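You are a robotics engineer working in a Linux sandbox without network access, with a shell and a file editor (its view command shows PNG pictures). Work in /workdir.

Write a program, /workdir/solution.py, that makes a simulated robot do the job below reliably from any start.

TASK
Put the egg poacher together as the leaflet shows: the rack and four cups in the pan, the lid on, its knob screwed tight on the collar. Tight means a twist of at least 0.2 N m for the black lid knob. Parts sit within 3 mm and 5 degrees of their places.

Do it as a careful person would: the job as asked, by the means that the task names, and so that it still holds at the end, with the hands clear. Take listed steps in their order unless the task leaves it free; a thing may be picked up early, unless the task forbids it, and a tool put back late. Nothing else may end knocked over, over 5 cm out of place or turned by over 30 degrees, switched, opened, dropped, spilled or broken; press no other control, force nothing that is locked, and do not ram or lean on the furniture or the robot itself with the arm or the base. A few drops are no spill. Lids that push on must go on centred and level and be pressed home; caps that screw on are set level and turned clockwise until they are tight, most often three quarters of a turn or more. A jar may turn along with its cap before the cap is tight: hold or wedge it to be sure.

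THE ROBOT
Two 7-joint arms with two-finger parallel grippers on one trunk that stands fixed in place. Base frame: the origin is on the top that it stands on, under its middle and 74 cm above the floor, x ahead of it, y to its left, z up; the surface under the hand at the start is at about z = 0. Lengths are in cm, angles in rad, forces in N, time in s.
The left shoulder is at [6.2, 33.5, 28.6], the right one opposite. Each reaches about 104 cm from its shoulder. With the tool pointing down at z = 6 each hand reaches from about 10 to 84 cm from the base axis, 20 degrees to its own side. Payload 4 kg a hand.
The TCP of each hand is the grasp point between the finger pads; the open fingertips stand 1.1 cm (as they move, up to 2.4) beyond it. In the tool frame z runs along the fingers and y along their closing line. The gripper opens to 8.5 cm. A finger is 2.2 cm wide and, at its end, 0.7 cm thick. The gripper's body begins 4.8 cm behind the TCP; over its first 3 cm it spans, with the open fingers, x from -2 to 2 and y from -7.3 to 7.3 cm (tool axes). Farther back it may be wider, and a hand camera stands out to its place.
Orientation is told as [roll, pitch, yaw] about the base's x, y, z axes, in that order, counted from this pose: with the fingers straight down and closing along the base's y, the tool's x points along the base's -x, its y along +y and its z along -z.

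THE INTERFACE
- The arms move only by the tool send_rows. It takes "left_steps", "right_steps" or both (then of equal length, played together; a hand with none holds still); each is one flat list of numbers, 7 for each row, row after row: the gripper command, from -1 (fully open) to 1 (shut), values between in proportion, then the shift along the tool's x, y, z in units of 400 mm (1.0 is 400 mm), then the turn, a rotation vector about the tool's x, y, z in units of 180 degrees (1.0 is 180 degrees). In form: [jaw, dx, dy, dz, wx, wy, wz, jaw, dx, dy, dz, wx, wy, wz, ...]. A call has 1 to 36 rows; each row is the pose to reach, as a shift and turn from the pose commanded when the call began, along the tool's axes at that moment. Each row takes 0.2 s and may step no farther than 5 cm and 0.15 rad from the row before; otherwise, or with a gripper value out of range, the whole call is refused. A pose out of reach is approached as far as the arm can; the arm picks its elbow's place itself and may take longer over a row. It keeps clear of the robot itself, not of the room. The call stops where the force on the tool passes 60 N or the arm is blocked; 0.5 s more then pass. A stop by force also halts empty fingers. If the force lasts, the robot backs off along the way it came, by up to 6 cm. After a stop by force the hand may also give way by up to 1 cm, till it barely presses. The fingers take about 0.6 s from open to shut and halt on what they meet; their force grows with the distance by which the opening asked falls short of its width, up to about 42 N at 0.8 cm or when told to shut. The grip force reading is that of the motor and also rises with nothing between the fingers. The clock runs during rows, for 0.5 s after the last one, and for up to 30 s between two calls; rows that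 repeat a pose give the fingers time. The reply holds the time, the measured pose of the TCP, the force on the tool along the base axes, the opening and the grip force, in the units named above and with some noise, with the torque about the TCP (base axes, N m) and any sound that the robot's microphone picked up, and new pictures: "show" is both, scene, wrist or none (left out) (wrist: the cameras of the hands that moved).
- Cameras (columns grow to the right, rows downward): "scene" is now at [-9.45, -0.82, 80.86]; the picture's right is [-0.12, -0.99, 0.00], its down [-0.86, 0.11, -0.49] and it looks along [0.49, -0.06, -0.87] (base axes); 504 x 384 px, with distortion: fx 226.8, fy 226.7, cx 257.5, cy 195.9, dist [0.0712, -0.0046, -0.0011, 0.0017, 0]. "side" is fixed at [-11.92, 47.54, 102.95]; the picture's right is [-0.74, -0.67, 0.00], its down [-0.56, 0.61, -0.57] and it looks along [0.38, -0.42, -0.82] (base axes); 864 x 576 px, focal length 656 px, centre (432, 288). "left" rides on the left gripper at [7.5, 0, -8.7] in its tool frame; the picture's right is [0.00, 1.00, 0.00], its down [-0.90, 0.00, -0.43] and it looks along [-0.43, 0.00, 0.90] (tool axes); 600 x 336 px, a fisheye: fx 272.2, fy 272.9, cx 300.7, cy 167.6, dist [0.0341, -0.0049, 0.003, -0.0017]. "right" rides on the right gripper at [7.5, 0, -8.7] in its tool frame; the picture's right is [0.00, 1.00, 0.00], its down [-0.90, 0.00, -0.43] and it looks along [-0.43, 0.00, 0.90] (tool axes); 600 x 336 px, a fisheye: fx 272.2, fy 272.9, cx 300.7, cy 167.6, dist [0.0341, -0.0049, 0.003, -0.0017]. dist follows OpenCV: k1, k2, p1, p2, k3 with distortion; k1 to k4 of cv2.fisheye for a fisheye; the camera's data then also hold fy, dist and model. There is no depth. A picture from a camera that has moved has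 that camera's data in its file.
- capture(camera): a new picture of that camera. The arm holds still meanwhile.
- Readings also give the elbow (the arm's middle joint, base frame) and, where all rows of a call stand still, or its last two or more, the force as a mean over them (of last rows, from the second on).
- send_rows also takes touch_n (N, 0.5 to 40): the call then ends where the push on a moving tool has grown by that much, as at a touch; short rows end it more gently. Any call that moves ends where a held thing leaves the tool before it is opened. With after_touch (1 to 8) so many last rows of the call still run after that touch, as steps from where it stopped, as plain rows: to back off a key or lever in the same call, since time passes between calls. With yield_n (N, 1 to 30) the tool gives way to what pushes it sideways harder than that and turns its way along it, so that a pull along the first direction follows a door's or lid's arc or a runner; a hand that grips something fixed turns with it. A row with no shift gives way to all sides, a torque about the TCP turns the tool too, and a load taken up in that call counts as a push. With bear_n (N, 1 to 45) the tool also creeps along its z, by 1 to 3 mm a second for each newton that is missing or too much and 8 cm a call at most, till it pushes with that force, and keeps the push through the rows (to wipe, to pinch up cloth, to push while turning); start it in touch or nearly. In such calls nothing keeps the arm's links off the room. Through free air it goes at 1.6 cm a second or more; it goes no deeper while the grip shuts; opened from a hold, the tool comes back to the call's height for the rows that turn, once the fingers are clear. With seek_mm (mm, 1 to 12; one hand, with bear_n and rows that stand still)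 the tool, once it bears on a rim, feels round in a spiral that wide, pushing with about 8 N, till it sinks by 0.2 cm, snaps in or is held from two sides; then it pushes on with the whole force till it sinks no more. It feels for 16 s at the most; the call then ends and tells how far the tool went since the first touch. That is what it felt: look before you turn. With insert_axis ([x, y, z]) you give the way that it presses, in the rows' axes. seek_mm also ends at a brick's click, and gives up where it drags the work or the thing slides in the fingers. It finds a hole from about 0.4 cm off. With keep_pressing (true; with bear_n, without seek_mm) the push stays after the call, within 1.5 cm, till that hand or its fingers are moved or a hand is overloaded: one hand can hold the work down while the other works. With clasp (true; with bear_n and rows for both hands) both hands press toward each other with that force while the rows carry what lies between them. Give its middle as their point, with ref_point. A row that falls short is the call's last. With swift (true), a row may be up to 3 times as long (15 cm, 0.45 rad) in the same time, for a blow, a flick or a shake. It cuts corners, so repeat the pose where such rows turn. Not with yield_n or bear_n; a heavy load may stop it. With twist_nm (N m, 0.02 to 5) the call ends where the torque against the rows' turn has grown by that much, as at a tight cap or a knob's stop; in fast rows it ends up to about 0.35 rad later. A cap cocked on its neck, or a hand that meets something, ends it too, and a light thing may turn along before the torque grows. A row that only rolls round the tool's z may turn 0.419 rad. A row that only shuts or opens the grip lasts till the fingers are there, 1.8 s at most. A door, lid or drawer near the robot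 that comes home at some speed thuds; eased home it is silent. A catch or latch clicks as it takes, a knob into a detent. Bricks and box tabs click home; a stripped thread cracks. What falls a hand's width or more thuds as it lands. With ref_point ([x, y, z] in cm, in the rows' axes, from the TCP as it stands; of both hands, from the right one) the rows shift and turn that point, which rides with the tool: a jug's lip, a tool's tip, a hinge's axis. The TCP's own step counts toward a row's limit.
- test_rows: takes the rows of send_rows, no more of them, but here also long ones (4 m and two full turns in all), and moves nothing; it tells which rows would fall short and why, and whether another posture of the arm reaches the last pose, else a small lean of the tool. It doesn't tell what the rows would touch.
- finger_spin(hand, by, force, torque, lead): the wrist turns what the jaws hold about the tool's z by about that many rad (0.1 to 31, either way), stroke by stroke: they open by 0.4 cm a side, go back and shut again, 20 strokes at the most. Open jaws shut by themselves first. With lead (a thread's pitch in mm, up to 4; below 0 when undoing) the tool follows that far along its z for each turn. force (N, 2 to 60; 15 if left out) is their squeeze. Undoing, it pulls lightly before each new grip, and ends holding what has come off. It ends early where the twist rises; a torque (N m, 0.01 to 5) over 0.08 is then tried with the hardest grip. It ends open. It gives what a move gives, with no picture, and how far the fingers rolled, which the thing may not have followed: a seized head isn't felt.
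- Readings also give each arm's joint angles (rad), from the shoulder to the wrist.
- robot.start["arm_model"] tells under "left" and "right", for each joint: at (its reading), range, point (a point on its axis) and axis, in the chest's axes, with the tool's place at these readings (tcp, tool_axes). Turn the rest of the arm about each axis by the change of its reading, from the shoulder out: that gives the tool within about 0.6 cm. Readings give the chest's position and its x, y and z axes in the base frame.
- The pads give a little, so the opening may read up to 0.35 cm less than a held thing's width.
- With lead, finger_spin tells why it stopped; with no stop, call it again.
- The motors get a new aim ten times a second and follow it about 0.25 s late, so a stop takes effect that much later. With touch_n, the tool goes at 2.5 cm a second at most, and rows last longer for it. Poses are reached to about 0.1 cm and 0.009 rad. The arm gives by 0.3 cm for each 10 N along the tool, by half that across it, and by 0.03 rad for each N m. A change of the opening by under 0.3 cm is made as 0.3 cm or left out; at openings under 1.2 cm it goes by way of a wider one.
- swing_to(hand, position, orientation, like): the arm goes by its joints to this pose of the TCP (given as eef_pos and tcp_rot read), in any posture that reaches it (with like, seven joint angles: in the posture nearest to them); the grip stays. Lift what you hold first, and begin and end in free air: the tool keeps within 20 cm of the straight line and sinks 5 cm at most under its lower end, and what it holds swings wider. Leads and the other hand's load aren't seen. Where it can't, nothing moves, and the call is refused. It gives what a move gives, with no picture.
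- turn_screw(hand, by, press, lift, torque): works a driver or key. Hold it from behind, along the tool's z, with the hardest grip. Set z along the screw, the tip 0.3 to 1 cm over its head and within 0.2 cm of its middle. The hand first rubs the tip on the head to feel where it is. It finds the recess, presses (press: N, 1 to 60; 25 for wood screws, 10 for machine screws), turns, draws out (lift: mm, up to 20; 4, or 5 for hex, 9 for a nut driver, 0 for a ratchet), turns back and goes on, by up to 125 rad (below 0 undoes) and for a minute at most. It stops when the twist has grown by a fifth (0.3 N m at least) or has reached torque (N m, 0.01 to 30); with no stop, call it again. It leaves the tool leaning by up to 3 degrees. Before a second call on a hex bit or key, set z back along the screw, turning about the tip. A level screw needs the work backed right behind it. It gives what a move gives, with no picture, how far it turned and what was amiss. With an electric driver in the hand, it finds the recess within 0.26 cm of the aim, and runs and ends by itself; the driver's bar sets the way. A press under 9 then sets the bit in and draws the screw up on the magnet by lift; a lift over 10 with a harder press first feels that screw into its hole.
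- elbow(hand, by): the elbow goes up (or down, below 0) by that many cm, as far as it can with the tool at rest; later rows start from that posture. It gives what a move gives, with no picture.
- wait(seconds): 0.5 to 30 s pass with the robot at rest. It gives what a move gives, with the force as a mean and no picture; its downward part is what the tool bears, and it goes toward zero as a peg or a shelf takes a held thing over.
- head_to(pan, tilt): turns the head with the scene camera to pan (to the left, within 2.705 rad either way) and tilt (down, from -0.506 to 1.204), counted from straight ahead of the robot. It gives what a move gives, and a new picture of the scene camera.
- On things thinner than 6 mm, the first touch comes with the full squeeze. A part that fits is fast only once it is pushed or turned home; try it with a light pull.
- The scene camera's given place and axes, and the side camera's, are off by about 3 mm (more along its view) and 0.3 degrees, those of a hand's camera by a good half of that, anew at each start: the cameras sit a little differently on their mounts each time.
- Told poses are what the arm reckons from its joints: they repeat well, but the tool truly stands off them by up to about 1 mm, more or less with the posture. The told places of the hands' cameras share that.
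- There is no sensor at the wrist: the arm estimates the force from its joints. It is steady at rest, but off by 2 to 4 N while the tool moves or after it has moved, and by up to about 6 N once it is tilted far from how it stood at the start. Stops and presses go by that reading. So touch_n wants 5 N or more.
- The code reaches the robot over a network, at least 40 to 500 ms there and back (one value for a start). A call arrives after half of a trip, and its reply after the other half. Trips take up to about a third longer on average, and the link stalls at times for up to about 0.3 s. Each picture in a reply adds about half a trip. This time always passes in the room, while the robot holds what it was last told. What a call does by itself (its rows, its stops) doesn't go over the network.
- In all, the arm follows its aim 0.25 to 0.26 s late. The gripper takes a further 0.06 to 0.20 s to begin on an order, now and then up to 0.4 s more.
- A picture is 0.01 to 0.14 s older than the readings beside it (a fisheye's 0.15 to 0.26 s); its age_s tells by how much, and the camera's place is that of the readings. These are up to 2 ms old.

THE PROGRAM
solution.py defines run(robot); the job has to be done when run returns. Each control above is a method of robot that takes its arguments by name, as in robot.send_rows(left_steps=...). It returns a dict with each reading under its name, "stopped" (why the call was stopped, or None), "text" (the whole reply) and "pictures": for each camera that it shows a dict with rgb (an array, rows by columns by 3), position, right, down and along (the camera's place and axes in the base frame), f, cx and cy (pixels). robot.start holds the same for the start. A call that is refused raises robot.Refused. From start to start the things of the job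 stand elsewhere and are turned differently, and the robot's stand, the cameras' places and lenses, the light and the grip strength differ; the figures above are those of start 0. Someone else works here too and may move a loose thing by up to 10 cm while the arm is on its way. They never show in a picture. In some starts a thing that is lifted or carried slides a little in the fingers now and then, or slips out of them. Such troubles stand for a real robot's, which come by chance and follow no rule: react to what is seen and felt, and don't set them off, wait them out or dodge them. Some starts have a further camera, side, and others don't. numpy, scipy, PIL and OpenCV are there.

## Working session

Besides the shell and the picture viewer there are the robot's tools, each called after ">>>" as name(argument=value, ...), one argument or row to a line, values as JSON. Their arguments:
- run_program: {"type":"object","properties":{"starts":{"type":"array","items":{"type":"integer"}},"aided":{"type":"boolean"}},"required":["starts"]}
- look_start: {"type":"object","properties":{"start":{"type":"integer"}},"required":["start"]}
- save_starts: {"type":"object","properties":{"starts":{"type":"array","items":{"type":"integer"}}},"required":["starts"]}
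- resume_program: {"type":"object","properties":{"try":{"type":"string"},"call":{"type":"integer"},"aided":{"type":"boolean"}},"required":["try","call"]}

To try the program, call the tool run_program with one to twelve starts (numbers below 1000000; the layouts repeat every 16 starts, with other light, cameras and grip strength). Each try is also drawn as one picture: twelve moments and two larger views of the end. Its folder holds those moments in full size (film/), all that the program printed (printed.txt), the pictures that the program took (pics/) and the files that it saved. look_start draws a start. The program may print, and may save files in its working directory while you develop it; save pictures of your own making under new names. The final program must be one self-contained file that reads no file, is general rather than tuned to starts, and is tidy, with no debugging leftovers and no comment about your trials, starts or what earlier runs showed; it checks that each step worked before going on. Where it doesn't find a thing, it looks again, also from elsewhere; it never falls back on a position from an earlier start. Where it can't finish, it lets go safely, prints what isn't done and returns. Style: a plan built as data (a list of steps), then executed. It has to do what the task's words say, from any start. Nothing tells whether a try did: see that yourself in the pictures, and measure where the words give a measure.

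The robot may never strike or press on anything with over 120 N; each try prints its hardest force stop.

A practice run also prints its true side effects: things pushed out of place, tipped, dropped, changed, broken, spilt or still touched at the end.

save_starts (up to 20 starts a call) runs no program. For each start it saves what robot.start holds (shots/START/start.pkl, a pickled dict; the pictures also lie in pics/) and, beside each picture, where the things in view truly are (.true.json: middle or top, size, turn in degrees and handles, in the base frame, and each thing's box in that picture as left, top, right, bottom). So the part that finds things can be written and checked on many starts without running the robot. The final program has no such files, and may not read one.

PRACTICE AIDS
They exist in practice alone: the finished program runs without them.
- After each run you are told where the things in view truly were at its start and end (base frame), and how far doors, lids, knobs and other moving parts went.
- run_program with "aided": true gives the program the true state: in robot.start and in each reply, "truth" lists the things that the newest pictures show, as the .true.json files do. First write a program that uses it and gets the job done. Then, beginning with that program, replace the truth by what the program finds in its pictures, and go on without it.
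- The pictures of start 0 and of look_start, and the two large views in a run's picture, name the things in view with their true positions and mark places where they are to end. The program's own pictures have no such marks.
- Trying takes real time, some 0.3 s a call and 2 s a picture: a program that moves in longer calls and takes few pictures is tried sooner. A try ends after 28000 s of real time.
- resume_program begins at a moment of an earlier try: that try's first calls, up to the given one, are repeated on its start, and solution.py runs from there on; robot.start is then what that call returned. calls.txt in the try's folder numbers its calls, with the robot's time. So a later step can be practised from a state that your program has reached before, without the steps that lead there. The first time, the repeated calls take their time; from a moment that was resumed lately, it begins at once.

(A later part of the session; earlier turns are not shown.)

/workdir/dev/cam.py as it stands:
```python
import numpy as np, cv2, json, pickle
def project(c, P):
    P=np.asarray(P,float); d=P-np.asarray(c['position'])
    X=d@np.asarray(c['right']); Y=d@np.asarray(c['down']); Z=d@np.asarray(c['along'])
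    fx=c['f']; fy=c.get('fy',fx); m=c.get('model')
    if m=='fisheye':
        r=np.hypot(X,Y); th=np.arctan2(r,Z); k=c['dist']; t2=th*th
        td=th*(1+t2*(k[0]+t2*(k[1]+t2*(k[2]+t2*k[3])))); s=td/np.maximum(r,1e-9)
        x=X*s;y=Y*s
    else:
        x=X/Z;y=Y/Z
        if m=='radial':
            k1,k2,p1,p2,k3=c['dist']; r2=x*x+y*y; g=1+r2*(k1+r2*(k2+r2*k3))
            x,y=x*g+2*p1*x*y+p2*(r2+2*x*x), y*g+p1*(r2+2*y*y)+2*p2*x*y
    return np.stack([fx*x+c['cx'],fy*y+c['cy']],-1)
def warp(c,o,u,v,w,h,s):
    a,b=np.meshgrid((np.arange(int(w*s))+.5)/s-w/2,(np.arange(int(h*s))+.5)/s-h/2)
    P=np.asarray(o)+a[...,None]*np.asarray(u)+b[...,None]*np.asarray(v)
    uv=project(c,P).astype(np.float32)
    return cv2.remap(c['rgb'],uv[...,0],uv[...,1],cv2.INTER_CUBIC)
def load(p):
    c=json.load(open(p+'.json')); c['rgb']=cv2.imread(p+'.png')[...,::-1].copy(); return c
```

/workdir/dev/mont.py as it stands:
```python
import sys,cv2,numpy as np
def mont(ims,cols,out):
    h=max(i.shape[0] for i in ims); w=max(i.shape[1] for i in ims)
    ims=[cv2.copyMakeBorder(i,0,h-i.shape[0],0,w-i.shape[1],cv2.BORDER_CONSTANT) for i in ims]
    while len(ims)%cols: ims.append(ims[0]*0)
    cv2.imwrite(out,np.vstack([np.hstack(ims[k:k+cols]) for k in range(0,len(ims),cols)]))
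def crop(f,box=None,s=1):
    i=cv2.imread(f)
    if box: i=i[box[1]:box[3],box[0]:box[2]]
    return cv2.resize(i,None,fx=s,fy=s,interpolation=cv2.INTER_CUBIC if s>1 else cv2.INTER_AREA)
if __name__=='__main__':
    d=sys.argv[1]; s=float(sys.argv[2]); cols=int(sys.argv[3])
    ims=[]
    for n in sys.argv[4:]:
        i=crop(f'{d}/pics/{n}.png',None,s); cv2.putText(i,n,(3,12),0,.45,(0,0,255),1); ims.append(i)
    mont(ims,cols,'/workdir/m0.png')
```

```bash
cd /workdir; cat src/f_find.py src/g_hand.py src/z_plan.py
```

```text
# ---------------------------------------------------------------- searching the mat

CELL = 0.5
HEADROOM = 4.0
LIKE = 0.3
HUNT = 10.0


def grid(low, high):
    x, y = np.meshgrid(np.arange(low[0], high[0], CELL), np.arange(low[1], high[1], CELL), indexing="ij")
    return np.dstack([x, y, 0 * x])


def best_stretch(merits, places):
    """The ends of the stretch over which the merits add up to the most."""
    total = np.cumsum(merits)
    end = (total - np.minimum.accumulate(total)).argmax()
    return places[total[:end + 1].argmin()], places[end]


def find_room(views):
    """Finds the edges of the blue mat, and the foot of the leaflet that hides its far middle."""
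    cells = grid((-20, -100), (100, 100))
    charts = [view.chart(cells) for view in views]
    seen = np.any([seen for _, seen in charts], axis=0)
    blue = seen * (1 - 2 * np.min([np.where(seen, tones[PALE], 1) for tones, seen in charts], axis=0))
    right, left = best_stretch((blue + 0.4 * seen)[40:180].sum(0), cells[0, :, 1])
    inside = (cells[0, :, 1] > right) & (cells[0, :, 1] < left)
    near, far = best_stretch((blue + 0.6 * seen)[:, inside].sum(1), cells[:, 0, 0])
    foot = np.zeros((12, int(LEAFLET_WIDTH / CELL) + 12))
    foot[:6, 6:-6], foot[6:, 6:-6], foot[6:, :6], foot[6:, -6:] = 1, -1, 1, 1
    room = Room(right, left, near, far, None)
    merit = cv2.filter2D(blue, -1, foot) * room.on_mat(cells, 12)
    room.leaflet = cells.reshape(-1, 3)[merit.argmax()]
    if min(left - right, far - near) < 60 or merit.max() < 0.25 * np.abs(foot).sum():
        raise Setback("the mat and its leaflet are not in sight")
    return room


def spot(views, kind, cells, room):
    """The places where the views look like such a part standing on these cells, the likest first."""
    looks = kind.looks
    points = cells + looks.height * UP
    tones, weight = 0, 0
    for view in views:
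        chart, seen = view.chart(points)
        seen = seen & room.on_mat(cast(view.eye.at, points, 0.0), 1.0)
        tones, weight = tones + chart * seen, weight + 1.0 * seen
    misfit = 0
    for inner, outer, tone, share in looks.bands:
        span = np.arange(-round(outer / CELL), round(outer / CELL) + 1) * CELL
        radius = np.hypot(span[:, None], span)
        ring = 1.0 * ((radius >= inner) & (radius <= outer))
        held, total, shown = (cv2.filter2D(chart, -1, ring / ring.sum(), borderType=cv2.BORDER_CONSTANT)
                              for chart in (tones[tone], weight, np.minimum(weight, 1)))
        misfit = misfit + (held / np.maximum(total, 1e-3) - share) ** 2 + 0.2 * (1 - shown) ** 2 + (shown < 0.2)
    misfit = np.sqrt(misfit / len(looks.bands))
    best = (misfit < LIKE) & (misfit == ndimage.minimum_filter(misfit, int(2 * kind.radius / CELL)))
    best &= room.on_mat(cells, kind.radius - 2) & (room.from_leaflet(cells) > kind.radius - 2)
    order = np.argsort(misfit[best])
    return cells[best][order], misfit[best][order]


def facing(views, looks, pose):
    """The pose, turned about its own axis so that the part's marks fall where the pictures show them."""
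    if not looks.marks:
        return pose
    turns = spin(np.arange(-looks.period / 2, looks.period / 2, 0.04))
    marks, merit = np.array(looks.marks) @ turns.swapaxes(1, 2), 0
    for view in views:
        flat = cast(pose.own(view.eye.at), marks, marks[..., 2].min())
        before, after = (pose.place(flat + way * unit(np.cross(UP, flat))) for way in (-0.14, 0.14))
        seen = view.shows(before) & view.shows(after)
        change = np.minimum(np.linalg.norm(view.colours(after) - view.colours(before), axis=-1), 0.3) * seen
        merit = merit + change.sum(1) / (seen.sum(1) + 0.3 * seen.shape[1])
    return Pose(pose.at, pose.axes @ turns[merit.argmax()])


def fit_standing(view, looks, guess):
    """Fits a part that can only have slid and turned on what it stands on."""
    reach = np.clip(0.6 * view.camera["f"] / np.linalg.norm(guess.at - view.eye.at), 4, 10)
    return fit(view, looks.outline, guess, [0.4, 0.4, 0, 0, 0, 0.04 * looks.turns], reaches=(round(reach), 4, 3, 2, 2))


def fit_free(view, looks, guess, axes=np.eye(3), through_load=False):
    """Fits a part that may also have sunk or tilted, and believes that only where the picture clearly shows it."""
    yaw = 0.04 * looks.turns
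    level, free = (best_of(fit(view, looks.outline, guess, leeway, axes, reaches, through_load)
                           for reaches in ((14, 8, 4, 2, 2), (5, 3, 2, 2)))
                   for leeway in ([0.3, 0.3, 0, 0, 0, yaw], [0.3, 0.3, 0.5, 0.03, 0.1, yaw]))
    return free if free.support > max(level.support + 0.1, 0.68) else level


class Layout:
    """What is known of the room and of the parts in it."""

    def __init__(self, room, robot):
        self.room, self.feet = room, robot[robot[:, 2] < 3]
        self.parts = []

    def known(self, kind, *states):
        return [part for part in self.parts if part.kind is kind and (part.state in states or not states)]

    def lacking(self):
        return [kind for kind in KINDS.values() if len(self.known(kind)) < kind.count]

    def assembled(self):
        return [part for part in self.parts if part.state == PLACED]

    def base_for(self, kind):
        return self.known(KINDS[kind.onto], PLACED)[0]

    def landmark(self):
        """The part whose outline tells where the poacher stands."""
        return (self.known(KINDS["lid"], PLACED) or self.known(KINDS["pan"]))[0]

    def free_seats(self, kind):
        base, taken = self.base_for(kind), self.known(kind, PLACED)
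        return Pose.stack([seat for seat in kind.seats
                           if all(apart((base.pose @ seat).at, part.pose.at) > 2 for part in taken)])

    def posts(self, without=()):
        resting = [part for part in self.parts if part.state != HELD and part not in without]
        return np.vstack([NOTHING, *(part.posts() for part in resting)])

    def gap(self, places, without=()):
        """How far these places are from the nearest part."""
        posts = self.posts(without)
        return (apart(places[..., None, :], posts) - posts[:, 3]).min(-1, initial=np.inf)

    def from_feet(self, places):
        """How far these places are from where the robot stands on the mat."""
        return (apart(places[..., None, :], self.feet) - self.feet[:, 3]).min(-1)

    def tucked(self, part):
        """Whether a small part lies under a handle of the pan."""
        return part.kind.onto == "lid" and part.middle[2] < 3 and self.gap(part.middle, [part]) < -0.5

    def clear_height(self, at):
        """The height at which a hand and its load may pass over this place."""
        posts = self.posts()
        return max([KINDS["lid"].top, *posts[apart(posts, at) < 20, 2]]) + HEADROOM

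    def free_spots(self, part, shoulders):
        """Bare places on the mat where a part can be set down, those handy for both arms first."""
        spots = np.array([[x, y, 0.0] for x in range(18, 52, 3) for y in range(-60, 61, 3)])
        gap = np.minimum(self.gap(spots, [part]), self.room.from_furniture(spots) - 6)
        reach = np.array([apart(spots, shoulder) for shoulder in shoulders])
        cost = 0.1 * np.maximum(reach.max(0) - 58, 0) + 0.4 * np.maximum(33 - reach.min(0), 0)
        cost += 0.5 * np.maximum(part.kind.radius + 8 - gap, 0) + 0.3 * np.maximum(24 - apart(spots, [0, 0]), 0)
        good = (gap > part.kind.radius + 3) & self.room.on_mat(spots, part.kind.radius + 4)
        return spots[good][np.argsort(cost[good])]

    def cells(self):
        return grid((self.room.near, self.room.right), (self.room.far, self.room.left))

    def discover(self, views):
        """Adds the parts that are lacking, as far as the views show them on the mat."""
        for kind in self.lacking():
            for at, misfit in zip(*spot(views, kind, self.cells(), self.room)):
                if kind in self.lacking() and self.gap(at) > kind.radius - 2:
                    best = max((fit_standing(view, kind.looks, facing([view], kind.looks, Pose(at))) for view in views),
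                               key=lambda found: found.shown * found.support)
                    if best.shown * best.support > 0.25 + 2 * misfit:
                        self.parts.append(Part(kind, best.pose, LOOSE if kind.onto else PLACED))

    def blind_spot(self, views, tried):
        """The middle of the largest patch of the mat that none of the views shows well, or None."""
        cells = self.cells()
        seen = np.any([ndimage.minimum_filter(view.shows(cells + UP), 13) for view in views], axis=0)
        hidden = ~seen & (self.gap(cells) > 2) & (self.from_feet(cells) > 1.5)
        hidden &= (self.room.from_furniture(cells) > 4) & (cells[..., 0] > 0)
        for at in tried:
            hidden &= apart(cells, at) > 6.5
        area = ndimage.gaussian_filter(1.0 * hidden, 8) * hidden
        return cells.reshape(-1, 3)[area.argmax()] if hidden.any() else None

    def moving_with(self, part):
        return self.assembled() if part.state == PLACED else [part]

    def guesses(self, part, view, afresh):
        if not afresh:
            yield part.pose
        root = self.moving_with(part)[0]
        places = spot([view], root.kind, grid(root.pose.at - 26, root.pose.at + 26), self.room)[0]
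        places = places[(apart(places, root.pose.at) < 14) & (self.gap(places, self.moving_with(part)) > 0)]
        for at in [*sorted(places[:4], key=lambda at: apart(at, root.pose.at)), *[root.pose.at] * afresh]:
            yield facing([view], root.kind.looks, Pose(at, root.pose.axes)) @ root.pose.inverse() @ part.pose

    def track(self, part, view, afresh=False):
        """Finds a part again in a close view and tells how far it lay from where it was thought to be."""
        looks = part.kind.looks
        for guess in self.guesses(part, view, afresh):
            found = fit_standing(view, looks, guess)
            if found.support > 0.52 and found.doubt < 0.1:
                pose = facing([view], looks, found.pose) if afresh and not looks.turns else found.pose
                shift, change = apart(pose.at, part.pose.at), pose @ part.pose.inverse()
                for member in self.moving_with(part):
                    member.pose = (change @ member.pose).level(member.pose.at[2])
                return shift
        if part.state == LOOSE:
            part.state = STRAY
        raise Setback(f"the {part.kind.name} is not where it was")

    def confirm(self, part, target, views):
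        """Counts a part as placed if the views show it on its seat, else as stray. Several show its yaw too."""
        found = best_of(fit_free(view, part.kind.looks, target) for view in views)
        if len(views) > 1:
            found.pose = facing(views, part.kind.looks, found.pose)
        part.pose, part.state = target, STRAY
        if found.support < 0.5:
            raise Setback(f"the {part.kind.name} is not to be seen on its seat")
        aside, above = apart(found.pose.at, target.at), found.pose.at[2] - target.at[2]
        if aside > 0.6 or above > 0.75 or np.linalg.norm(target.turn_to(found.pose)) > 0.08:
            raise Setback(f"the {part.kind.name} sits askew")
        part.state = PLACED

    def resting(self, part, middles, axes):
        """Poses about these middles, raised out of what lies beneath or let down onto what could hold them up."""
        kind, base = part.kind, self.base_for(part.kind)
        poses = Pose(middles - kind.looks.height * axes[..., 2], axes)
        within = apart(middles, base.pose.at) < base.kind.radius - (0.6 if kind.topples else kind.radius)
        floor = within * (base.pose.at[2] + min(kind.seats[0].at[2], base.kind.bulk[0][1]) - 0.5)
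        posts = self.posts([part])
        ceiling = ((apart(middles[:, None], posts) < posts[:, 3] + kind.radius / 2) * posts[:, 2]).max(1)
        low = poses.at[:, 2] - kind.dip(poses.tilt)
        return poses.shifted(np.outer(np.clip(low, floor, ceiling) - low, UP))


class Quest:
    """The search for a stray part in some close views. Edges that may be those of its look-alikes count for less."""

    def __init__(self, layout, part, views, seed):
        self.layout, self.part, self.kind, self.views = layout, part, part.kind, views
        self.random = np.random.default_rng(seed)
        self.steepest = np.pi if self.kind.topples else 0.7
        alike = [other for other in layout.parts
                 if other.state in (LOOSE, PLACED) and abs(other.kind.radius / self.kind.radius - 1) < 0.1]
        self.distances = [view.distance_from([other.contour(view) for other in alike]) for view in views]

    def contrast(self, poses, blur, discount):
        """For each of many poses, how much of the outline has an edge of the right kind no farther off than `blur`."""
        total = 0
        for view, distance in zip(self.views, self.distances):
            hits, count = 0, 0
            for rim in self.kind.looks.outline:
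                sparse = replace(rim, count=round(2.6 * np.sqrt(rim.count)))
                points, _, out, outmost = sparse.edge(poses.own(view.eye.at))
                inside, outside = (view.project(poses.place(points + way * out)) for way in (-min(blur, 0.45), blur))
                fall = with_either(view.sample(view.channels, inside) - view.sample(view.channels, outside))
                merit = np.maximum(fall[..., rim.channel], 0.3 * fall[..., rim.channel])
                merit /= np.abs(fall[..., rim.channel]) + 0.35
                claimed = view.sample(distance, (inside + outside) / 2) < apart(inside, outside) / 2 + 2.5
                hits, count = hits + (outmost * merit * (1 - discount * claimed)).sum(1), count + outmost.sum(1)
            total = total + hits / count
        return total / len(self.views)

    def search(self, centre, span, batches, blurs, discount, usual_tilt=0.0):
        """Tries poses at random about a centre and jostles the best ones ever less. Gives a batch of one."""
        kind, random, count = self.kind, self.random, 4000

        def rated(middles, axes, blur):
            poses = self.layout.resting(self.part, middles, axes)
            middles = poses.at + kind.looks.height * axes[..., 2]
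            possible = (poses.tilt <= self.steepest) & (self.layout.from_feet(middles) > 0.5)
            possible &= self.layout.room.on_mat(middles, 0.0) & (self.layout.room.from_leaflet(middles) > 2)
            for twin in self.layout.known(kind, LOOSE, PLACED):
                possible &= np.linalg.norm(middles - twin.middle, axis=1) > 0.9
            merit = self.contrast(poses, blur, discount) - 0.03 * np.abs(poses.tilt - usual_tilt)
            return middles, axes, possible * merit

        def scattered():
            tilt = np.arccos(random.uniform(np.cos(self.steepest), 1, count))
            tilt[:count // 4] = usual_tilt
            axes = turn(tilt[:, None] * heading(random.uniform(0, 7, count))) @ spin(random.uniform(0, 7, count))
            return centre + span * random.uniform(-1, 1, (count, 3)), axes

        middles, axes, merit = map(np.concatenate, zip(*(rated(*scattered(), blurs[0]) for _ in range(batches))))
        for blur, kept in zip(np.geomspace(*blurs, 15), np.geomspace(30 * batches, 4, 15).astype(int)):
            keep, brood = np.argsort(-merit)[:kept], max(10, 600 // kept)
            size = np.tile(1.5 * blur * np.linspace(0, 1, brood) ** 1.5, kept)[:, None]
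            shift, twist = random.normal(0, size, (2, len(size), 3))
            middles, axes, merit = rated(np.repeat(middles[keep], brood, 0) + shift,
                                         turn(twist / kind.radius) @ np.repeat(axes[keep], brood, 0), blur)
            best = brood * np.arange(kept) + merit.reshape(kept, brood).argmax(1)
            middles, axes, merit = middles[best], axes[best], merit[best]
        return self.layout.resting(self.part, middles, axes)[[merit.argmax()]]

    def refined(self, rough, usual_tilt=0.0):
        """The best fit close to a rough pose."""
        looks = self.kind.looks
        poses = self.search(rough.place([looks.height * UP])[0], 1.3, 4, (0.3, 0.08), 0.0, usual_tilt)
        own, whole = (self.contrast(poses, 0.15, discount)[0] for discount in (0.75, 0.0))
        pose = facing(self.views, looks, poses[0])
        fits = [fit(view, looks.outline, pose, [0.05, 0.05, 0.05, 0, 0, 0], reaches=(2, 2)) for view in self.views]
        support, closeness = np.mean([(found.support, found.closeness) for found in fits], axis=0)
        return Fit(pose, support=support * np.clip(own / whole, 0, 1), closeness=closeness)

    def near(self, place):
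        """The best fit round about this place, or on the free seat next to it."""
        rough = self.search(np.array([*place[:2], 6]), np.array([HUNT, HUNT, 6]), 16, (0.7, 0.2), 0.75)[0]
        seats = self.layout.base_for(self.kind).pose @ self.layout.free_seats(self.kind)
        seat = seats[apart(seats.at, place).argmin()]
        fits = [self.refined(rough), self.refined(rough)]
        if self.kind.topples and (self.layout.gap(rough.at, [self.part]) > 0 or self.kind.onto == "lid"):
            fits.append(self.refined(rough, np.pi))
        if self.kind.topples and self.layout.gap(place, [self.part]) > 0:
            fits.append(self.refined(Pose(place), np.pi / 2))
        if apart(seat.at, place) < HUNT:
            fits.append(self.refined(seat))
        return max(fits, key=lambda found: found.support * found.closeness)
# ---------------------------------------------------------------- driving the hands

class Rig:
    """The robot's controls and its newest readings."""

    def __init__(self, robot):
        self.robot = robot
        self.state = dict(robot.start)
        self.cameras = list(robot.start["pictures"])

    def call(self, control, **arguments):
        try:
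            reply = getattr(self.robot, control)(**arguments)
        except self.robot.Refused as refusal:
            raise Refusal(str(refusal)) from refusal
        self.state.update(reply)
        return reply

    def rest(self):
        self.call("wait", seconds=0.5)

    def picture(self, camera):
        return self.call("capture", camera=camera)["pictures"][camera]


@dataclass
class Load:
    """A held part, and the tool's pose in that part's frame."""
    part: Part
    grip: Grip
    grasp: Pose

    def balls(self):
        return np.vstack([hand_balls(self.grip.release), moved(self.part.kind.balls(), self.grasp.inverse())])


class Hand:
    def __init__(self, rig, side):
        self.rig, self.side = rig, side
        chest = Pose(np.array(rig.state["chest position"]), np.array(rig.state["chest axes"]).T)
        self.arm = Arm(rig.state["arm_model"][side], chest)
        self.asked = self.width
        self.mount = Fit(Pose(np.zeros(3)), support=0.65)
        self.load = None

    def reading(self, name):
        return np.array(self.rig.state[f"{self.side}_{name}"], float)

    @property
    def pose(self):
        turned = Rotation.from_euler("xyz", self.reading("tcp_rot")).as_matrix()
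        return Pose(self.reading("eef_pos"), turned @ TOOL_DOWN)

    @property
    def posture(self):
        return self.reading("joint angles")

    @property
    def width(self):
        return float(self.reading("gripper_width"))

    @property
    def twist(self):
        return self.reading("moment")[2]

    def balls(self):
        return self.load.balls() if self.load else hand_balls(self.width)

    def bulk(self, postures=None):
        """The balls of the whole arm, as it stands or in all of these postures."""
        postures = self.posture[None] if postures is None else postures
        limbs = self.arm.balls(postures, hand_balls(self.width))
        return np.vstack([self.arm.base, *(limb.reshape(-1, 4) for limb in limbs)])

    def holds(self, grip):
        return -0.25 < self.width - grip.width < 0.4

    def move(self, control, **arguments):
        """Makes a move, keeps track of the load and tells why the move was stopped, if it met something."""
        stopped = self.rig.call(control, **arguments)["stopped"] or ""
        if self.load:
            part = self.load.part
            part.pose = self.pose @ self.load.grasp.inverse()
            if not self.holds(self.load.grip):
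                self.load, part.pose, part.state = None, part.pose.level(0.0), STRAY
                raise Setback(f"the {part.kind.name} slipped out of the fingers")
        return "" if "left the tool" in stopped else stopped

    def rows(self, count, shift=np.zeros(3), twist=np.zeros(3), **guards):
        """Even rows to a shift and a turn in the tool's own axes."""
        jaw = np.clip(1 - 2 * self.asked / WIDEST, -1, 1)
        steps = [float(value) for k in range(1, count + 1)
                 for value in (jaw, *(shift * k / count / 40), *(twist * k / count / np.pi))]
        return self.move("send_rows", **{f"{self.side}_steps": steps}, **guards)

    def jaws(self, opening):
        self.asked = opening
        self.rows(1)

    def line(self, goal, stride=3.0, **guards):
        """Goes straight to the goal. With a guard it tells whether something stopped it."""
        bearable = np.linalg.norm(self.reading("wrist_force")) + 10
        for _ in range(3):
            start = self.pose
            shift, twist = start.axes.T @ (goal.at - start.at), start.axes.T @ start.turn_to(goal)
            count = min(int(max(np.linalg.norm(shift) / stride, np.linalg.norm(twist) / 0.1)) + 1, 36)
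            stopped = self.rows(count, shift, twist, **guards)
            if stopped and guards:
                return True
            if np.linalg.norm(self.pose.at - goal.at) < 0.6 and np.linalg.norm(self.pose.turn_to(goal)) < 0.05:
                return False
            if stopped or np.linalg.norm(self.reading("wrist_force")) > bearable:
                break
        raise Setback(f"the {self.side} hand fell short of its goal. {stopped}")

    def roll(self, angle, stride, **guards):
        """Turns clockwise about the tool's own axis, and tells whether something stopped it."""
        return bool(self.rows(int(abs(angle) / stride) + 1, twist=angle * UP, **guards))

    def swing(self, posture):
        tool = self.arm.forward(posture[None])[0][0]
        angles = Rotation.from_matrix(tool.axes @ TOOL_DOWN).as_euler("xyz")
        for _ in range(2):
            stopped = self.move("swing_to", hand=self.side, position=tool.at.tolist(), orientation=angles.tolist(),
                                like=posture.tolist())
            if np.linalg.norm(self.pose.at - tool.at) < 1.5 and np.linalg.norm(self.pose.turn_to(tool)) < 0.1:
                return
            if stopped:
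                break
        raise Setback(f"the {self.side} arm did not arrive. {stopped}")
# ---------------------------------------------------------------- the plan

@dataclass(frozen=True)
class Step:
    what: str
    action: object
    arguments: tuple = ()
    attempts: int = 12


PLAN = [
    Step("find the pan and the parts", Job.survey),
    Step("set the rack into the pan", Job.add, ("rack",)),
    *(Step(f"set cup {number} into the rack", Job.add, ("cup", number)) for number in (1, 2, 3, 4)),
    Step("see that all four cups sit in the rack", Job.check_cups),
    Step("put the lid on", Job.cover),
    Step("put the collar on the lid's stud", Job.add, ("collar",)),
    Step("put the knob on the stud", Job.add, ("knob",)),
    Step("screw the knob tight", Job.tighten, attempts=3),
]
FINISH = Step("let go and take the hands away", Job.withdraw, attempts=3)


def carry_out(job, step):
    for attempt in range(step.attempts):
        try:
            step.action(job, attempt, *step.arguments)
            return True
        except Setback as setback:
            print(f"{step.what}: {setback}")
        with suppress(Setback):
            job.recover()
    return False


def run(robot):
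    job, to_do = Job(robot), list(PLAN)
    while to_do and carry_out(job, to_do[0]):
        to_do.pop(0)
    if not carry_out(job, FINISH):
        to_do.append(FINISH)
    print("Not done: " + "; ".join(step.what for step in to_do) if to_do else "The egg poacher is put together.")
```

```bash
cd /workdir; cat dev/L.py dev/t72.py dev/t67.py; ls runs/027_start186/pics | head -200 | tr '\n' ' '; wc -l runs/027_start186/calls.txt; head -c 1500 runs/027_start186/calls.txt
```

```text
import glob,json,pickle,sys,time
sys.path.insert(0,'/workdir/dev')
exec(''.join(open(f).read() for f in sorted(glob.glob('/workdir/src/[a-z]_*.py'))))
from cam import load
from mont import mont
np.set_printoptions(precision=2,suppress=True,linewidth=160)
def start(s): return pickle.load(open(f'/workdir/shots/{s}/start.pkl','rb'))
def truth(s):
    T={}
    for f in glob.glob(f'/workdir/shots/{s}/pics/*.true.json'):
        for t in json.load(open(f))['things']: T[(t['name'],tuple(t['centre']))]=t
    return [dict(t,kind=t['name'].split()[-1]) for t in T.values() if 'poach' in t['name'] or ' lid ' in t['name']]
def arms(st):
    chest=Pose(np.array(st['chest position']),np.array(st['chest axes']).T)
    return {h:Arm(st['arm_model'][h],chest) for h in SIDES}
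def records(run):
    R=pickle.load(open(f'/workdir/runs/{run}/rec.pkl','rb'))
    for r in R: r['pic']['rgb']=cv2.imdecode(r['pic']['rgb'],1); r['run']=run
    return R
def tool_of(st,h): return Pose(np.array(st[h+'_eef_pos']),Rotation.from_euler('xyz',st[h+'_tcp_rot']).as_matrix()@TOOL_DOWN)
def outlines(): return {k:v.looks.outline for k,v in KINDS.items()}
def overlay(view,outline,pose,scale=3,size=None,through=False,gamma=1):
    t=Trace.of(view,outline,pose,2,through); px=view.project(t.points) if t else []; o,f=t.offsets(2) if t else ([],[])
    im=np.ascontiguousarray(np.asarray(view.camera['rgb'])[...,::-1])
    if gamma!=1: im=(255*(im/255.)**gamma).astype('uint8')
    if not len(px): px=view.project(pose.at[None]); o=[]
    lo,hi=px.min(0)-10,px.max(0)+10
    if size: scale=size/max(hi-lo); c=(lo+hi)/2; lo=c-size/scale/2; hi=c+size/scale/2
    M=np.array([[scale,0,-lo[0]*scale],[0,scale,-lo[1]*scale]]); im=cv2.warpAffine(im,M,tuple(np.round((hi-lo)*scale).astype(int).tolist()),flags=cv2.INTER_CUBIC)
    for p,oo,ff in zip(px,o,f): cv2.circle(im,tuple(np.round((p-lo)*scale*16).astype(int).tolist()),20,(0,255,0) if ff and abs(oo)<1.2 else (0,0,255),-1,cv2.LINE_AA,4)
    return im
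def dataset(*runs):
    """records with a View and the true poses"""
    out=[]
    for run in runs:
        R=records(run); A=arms(R[0]['state'])
        mount={h:best_of([camera_mount(View(r['pic'],NOTHING),r['state'][h+'_gripper_width']) for r in R if r['cam']==h and r['state'][h+'_gripper_width']>8.3][:4]).pose for h in SIDES}
        for r in R[4:]:
            st=r['state']; B=[MAST]
            for h in SIDES: B+=[A[h].base,*(b[0] for b in A[h].balls(np.array([st[h+'_joint angles']]),hand_balls(st[h+'_gripper_width'])))]
            v=r['view']=View(r['pic'],np.vstack(B),mount.get(r['cam']) or Pose(np.zeros(3)))
            r['true']=[(t['name'].split()[-1],t) for t in r['truth'] or () if t['name'].split()[-1] in KINDS and ('poach' in t['name'] or ' lid ' in t['name'])]
            if r['cam'] in r['loads']:
                k,at,ax=r['loads'][r['cam']]; v.held=Part(KINDS[k],tool_of(st,r['cam'])@Pose(at,ax).inverse())
            out.append(r)
    return out
def cases(D,kind,what=('track','gauge','confirm')):
    for r in D:
        for t in r['tags']:
            if t[0] in what and t[1]==kind: yield r,t[0],Pose(np.array(t[2]),spin(t[3]))
def crop(r,at,half,size=450,gamma=.7):
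    v=r['view']; c=v.project(np.array([at]))[0]; d=np.linalg.norm(at-v.eye.at); h=half/d*v.camera['f']; s=size/2/h
    im=np.ascontiguousarray(np.asarray(v.camera['rgb'])[...,::-1]); im=(255*(im/255.)**gamma).astype('uint8')
    M=np.array([[s,0,size/2-c[0]*s],[0,s,size/2-c[1]*s]])
    return cv2.warpAffine(im,M,(size,size),flags=cv2.INTER_CUBIC),lambda P:np.round((v.project(np.array(P,float))*s+M[:,2])).astype(int)
def start_views(s):
    st=start(s); A=arms(st); B=[MAST]
    for h in SIDES: B+=[A[h].base,*(b[0] for b in A[h].balls(np.array([st[h+'_joint angles']]),hand_balls(st[h+'_gripper_width'])))]
    return {c:View(p,np.vstack(B)) for c,p in st['pictures'].items()}
def true_room(T):
    lf=[t for t in T if t['kind']=='leaflet'][0]['centre']
    return Room(lf[1]-60,lf[1]+60,-8,lf[0]+12,np.array([lf[0]-9.65,lf[1],0]))
def loc_case(c):
    """layout, part, views and the true stray thing of a recorded locate case"""
    views=[]
    for pic,balls,at in c['views']:
        v=View({**pic,'rgb':cv2.imdecode(pic['rgb'],1)},balls); v.eye=Pose(at,v.eye.axes); views.append(v)
    lay=Layout(None,MAST)
    for k,at,ax,state,me in c['parts']:
        lay.parts.append(Part(KINDS[k],Pose(at,ax),state))
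        if me: part=lay.parts[-1]
    T=[t for k,t in c['true'] if k==c['kind']]
    for p in lay.known(part.kind):
        if p is not part and T:
            d=[np.linalg.norm(t['centre']-p.pose.place([p.kind.top/2*UP])[0]) for t in T]
            if min(d)<1.5: T.pop(int(np.argmin(d)))
    return lay,part,views,(T[0] if T else None)
from t70 import *
d='/workdir/runs/023_start155/pics/'
def pic(f):
    p=json.load(open(f[:-4]+'.json')); p['rgb']=cv2.imread(f)[...,::-1]; return p
mount=camera_mount(View(pic(d+'024_right.png'),NOTHING),8.52).pose
p=pic(d+'300_right.png'); tool=View(p,NOTHING).eye@CAMERA.inverse(); v=View(p,moved(hand_balls(3.55),tool),mount)
for own in ([.21,-.02,2.67],[.1,-.02,2.87],[.15,0,2.78]):
  g=Pose(tool.place([own])[0])
  for f in (old,fit_free):
    fits=(f(v,KNOB,g.shifted(s*tool.axes[:,0]),tool.axes,True) for s in (0,-.8,.8,-1.6,1.6)); found=next(fits)
    if found.support<.7: found=best_of([found,*fits])
    print(own,f.__name__,tool.own(found.pose.at),'%.2f %.2f'%(found.support,found.pose.tilt))
from L import *
import json,glob
d='/workdir/runs/023_start155/pics/'
def pic(f):
    p=json.load(open(f[:-4]+'.json')); p['rgb']=cv2.imread(f)[...,::-1]; return p
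mount=camera_mount(View(pic(d+'024_right.png'),NOTHING),8.52).pose
ims=[]
for n,w,held in (('264',4,'collar'),('270',4,'collar'),('278',5.2,None),('294',3.55,'knob'),('300',3.55,'knob'),('313',3.55,'knob'),('326',4.8,None)):
    p=pic(d+n+'_right.png'); tool=View(p,NOTHING).eye@CAMERA.inverse()
    v=View(p,moved(hand_balls(w),tool),mount); s=f'{n} tool {tool.at} lean {np.pi-tool.tilt:.2f}'
    if held:
        k=KINDS[held]; g=k.grip; at=tool.at+tool.axes[:,2]*tip_reach(w)-(g.contact-g.depth)*UP
        f=fit_free(v,k.looks,Pose(at),tool.axes,through_load=True); v.held=Part(k,f.pose)
        s+=f' | {held} {f.pose.at} tilt {f.pose.tilt:.2f} own {tool.own(f.pose.at)} sup {f.support:.2f}'
        ims.append(overlay(v,k.looks.outline,f.pose,size=400,through=True,gamma=.5) if 0 else None)
    if n not in('264','294'):
        f=fit_standing(v,LID,Pose(np.array([30.4,-15.5,4.9]))); s+=f' | lid {f.pose.at} sup {f.support:.2f} doubt {f.doubt:.2f}'
    print(s)
000_left.json 000_left.png 000_right.json 000_right.png 000_scene.json 000_scene.png 000_side.json 000_side.png 002_scene.json 002_scene.png 004_right.json 004_right.png 006_left.json 006_left.png 008_side.json 008_side.png 014_scene.json 014_scene.png 016_right.json 016_right.png 018_left.json 018_left.png 020_side.json 020_side.png 024_right.json 024_right.png 028_right.json 028_right.png 034_right.json 034_right.png 042_left.json 042_left.png 046_left.json 046_left.png 050_left.json 050_left.png 057_left.json 057_left.png 064_left.json 064_left.png 070_left.json 070_left.png 079_left.json 079_left.png 084_left.json 084_left.png 093_right.json 093_right.png 099_right.json 099_right.png 107_left.json 107_left.png 114_left.json 114_left.png 120_left.json 120_left.png 129_left.json 129_left.png 134_left.json 134_left.png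 139_left.json 139_left.png 146_left.json 146_left.png 152_left.json 152_left.png 161_left.json 161_left.png 165_left.json 165_left.png 173_right.json 173_right.png 180_right.json 180_right.png 185_right.json 185_right.png 194_right.json 194_right.png 198_right.json 198_right.png 204_right.json 204_right.png 210_right.json 210_right.png 216_right.json 216_right.png 224_right.json 224_right.png 229_right.json 229_right.png 232_right.json 232_right.png 237_right.json 237_right.png 244_right.json 244_right.png 249_right.json 249_right.png 256_right.json 256_right.png 264_right.json 264_right.png 281_right.json 281_right.png 285_right.json 285_right.png 290_right.json 290_right.png 296_right.json 296_right.png 302_right.json 302_right.png 309_right.json 309_right.png 316_right.json 316_right.png 334_right.json 334_right.png 337_right.json 337_right.png 342_right.json 342_right.png 348_right.json 348_right.png 354_right.json 354_right.png 361_right.json 361_right.png 368_right.json 368_right.png 385_right.json 385_right.png 389_left.json 389_left.png 395_left.json 395_left.png 401_left.json 401_left.png 406_left.json 406_left.png 414_left.json 414_left.png 419_left.json 419_left.png 424_left.json 424_left.png 430_left.json 430_left.png 435_left.json 435_left.png 444_left.json 444_left.png 448_left.json 448_left.png 453_left.json 453_left.png 459_left.json 459_left.png 464_left.json 464_left.png 473_left.json 473_left.png 484_left.json 484_left.png 506 runs/027_start186/calls.txt
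1 1.1 s wait
2 1.3 s capture
3 2.5 s wait
4 2.7 s capture
5 4.0 s wait
6 4.2 s capture
7 5.4 s wait
8 5.5 s capture
9 13.5 s swing_to
10 21.3 s swing_to
11 22.4 s wait
12 22.6 s capture
13 23.8 s wait
14 23.9 s capture
15 25.1 s wait
16 25.3 s capture
17 26.5 s wait
18 26.6 s capture
19 32.9 s swing_to
20 34.1 s wait
21 34.2 s capture
22 37.6 s swing_to
23 38.7 s wait
24 38.9 s capture
25 41.6 s swing_to
26 42.8 s send_rows
27 46.0 s send_rows
28 47.1 s wait
29 47.3 s capture
30 48.5 s send_rows
31 51.6 s swing_to
32 54.9 s swing_to
33 59.0 s swing_to
34 60.2 s wait
35 60.3 s capture
36 65.3 s swing_to
37 66.4 s wait
38 66.6 s capture
39 72.3 s swing_to
40 73.4 s wait
41 73.7 s capture
42 96.4 s swing_to
43 97.8 s send_rows
44 101.1 s send_rows
45 102.2 s wait
46 102.3 s capture
47 103.3 s send_rows
48 105.3 s send_rows
49 106.5 s send_rows
50 107.7 s send_rows
51 108.9 s wait
52 109.0 s capture
53 110.5 s send_rows
54 112.8 s swing_to
55 113.9 s send_rows
56 115.0 s wait
57 115.1 s capture
58 116.1 s send_rows
59 117.3 s wait
60 120.3 s send_rows
61 121.3 s send_rows
62 122.7 s send_rows
63 123.8 s send_rows
64 124.9 s wait
65 125.2 s capture
66 127.9 s swing_to
67 129.3 s send_rows
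68 130.5 s wait
69 130.6 s capture
70 134.4 s swing_to
71 137.7 s swing_to
72 141.1 s swing_to
73 142.1 s send_rows
74 145.5 s send_rows
75 146.7 s wait
76 146.8 s capture
77 147.9 s send_rows
78 152.6 s swing_to
79 154.1 s send_rows
80 155.2 s wait
81 155.3 s capture
82 159.1 s swing_to
83 162.0
```

```bash
cd /workdir/dev; export OMP_NUM_THREADS=1 OPENBLAS_NUM_THREADS=1; cat mont.py; cat > t73.py <<'EOF'
from L import *
d='/workdir/runs/027_start186/pics/'
ims=[]
for n in ('224_right','229_right','237_right','244_right','249_right','256_right','264_right','281_right','296_right','302_right','395_left','401_left'):
    im=cv2.imread(d+n+'.png'); cv2.putText(im,n,(5,20),0,.6,(0,255,255),2); ims.append(im)
cv2.imwrite('/workdir/m0.png',np.vstack([np.hstack(ims[i:i+3]) for i in range(0,12,3)]))
EOF
python3 t73.py; cat ../runs/027_start186/pics/249_right.json
```

```text
import sys,cv2,numpy as np
def mont(ims,cols,out):
    h=max(i.shape[0] for i in ims); w=max(i.shape[1] for i in ims)
    ims=[cv2.copyMakeBorder(i,0,h-i.shape[0],0,w-i.shape[1],cv2.BORDER_CONSTANT) for i in ims]
    while len(ims)%cols: ims.append(ims[0]*0)
    cv2.imwrite(out,np.vstack([np.hstack(ims[k:k+cols]) for k in range(0,len(ims),cols)]))
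def crop(f,box=None,s=1):
    i=cv2.imread(f)
    if box: i=i[box[1]:box[3],box[0]:box[2]]
    return cv2.resize(i,None,fx=s,fy=s,interpolation=cv2.INTER_CUBIC if s>1 else cv2.INTER_AREA)
if __name__=='__main__':
    d=sys.argv[1]; s=float(sys.argv[2]); cols=int(sys.argv[3])
    ims=[]
    for n in sys.argv[4:]:
        i=crop(f'{d}/pics/{n}.png',None,s); cv2.putText(i,n,(3,12),0,.45,(0,0,255),1); ims.append(i)
    mont(ims,cols,'/workdir/m0.png')
{"position": [43.45, -10.54, 23.69], "right": [0.0069, -1.0, 0.0029], "down": [-0.9008, -0.005, 0.4342], "along": [-0.4342, -0.0056, -0.9008], "f": 272.2, "cx": 300.7, "cy": 167.6, "fy": 272.9, "dist": [0.0341, -0.0049, 0.003, -0.0017], "model": "fisheye", "age_s": 0.21}
```

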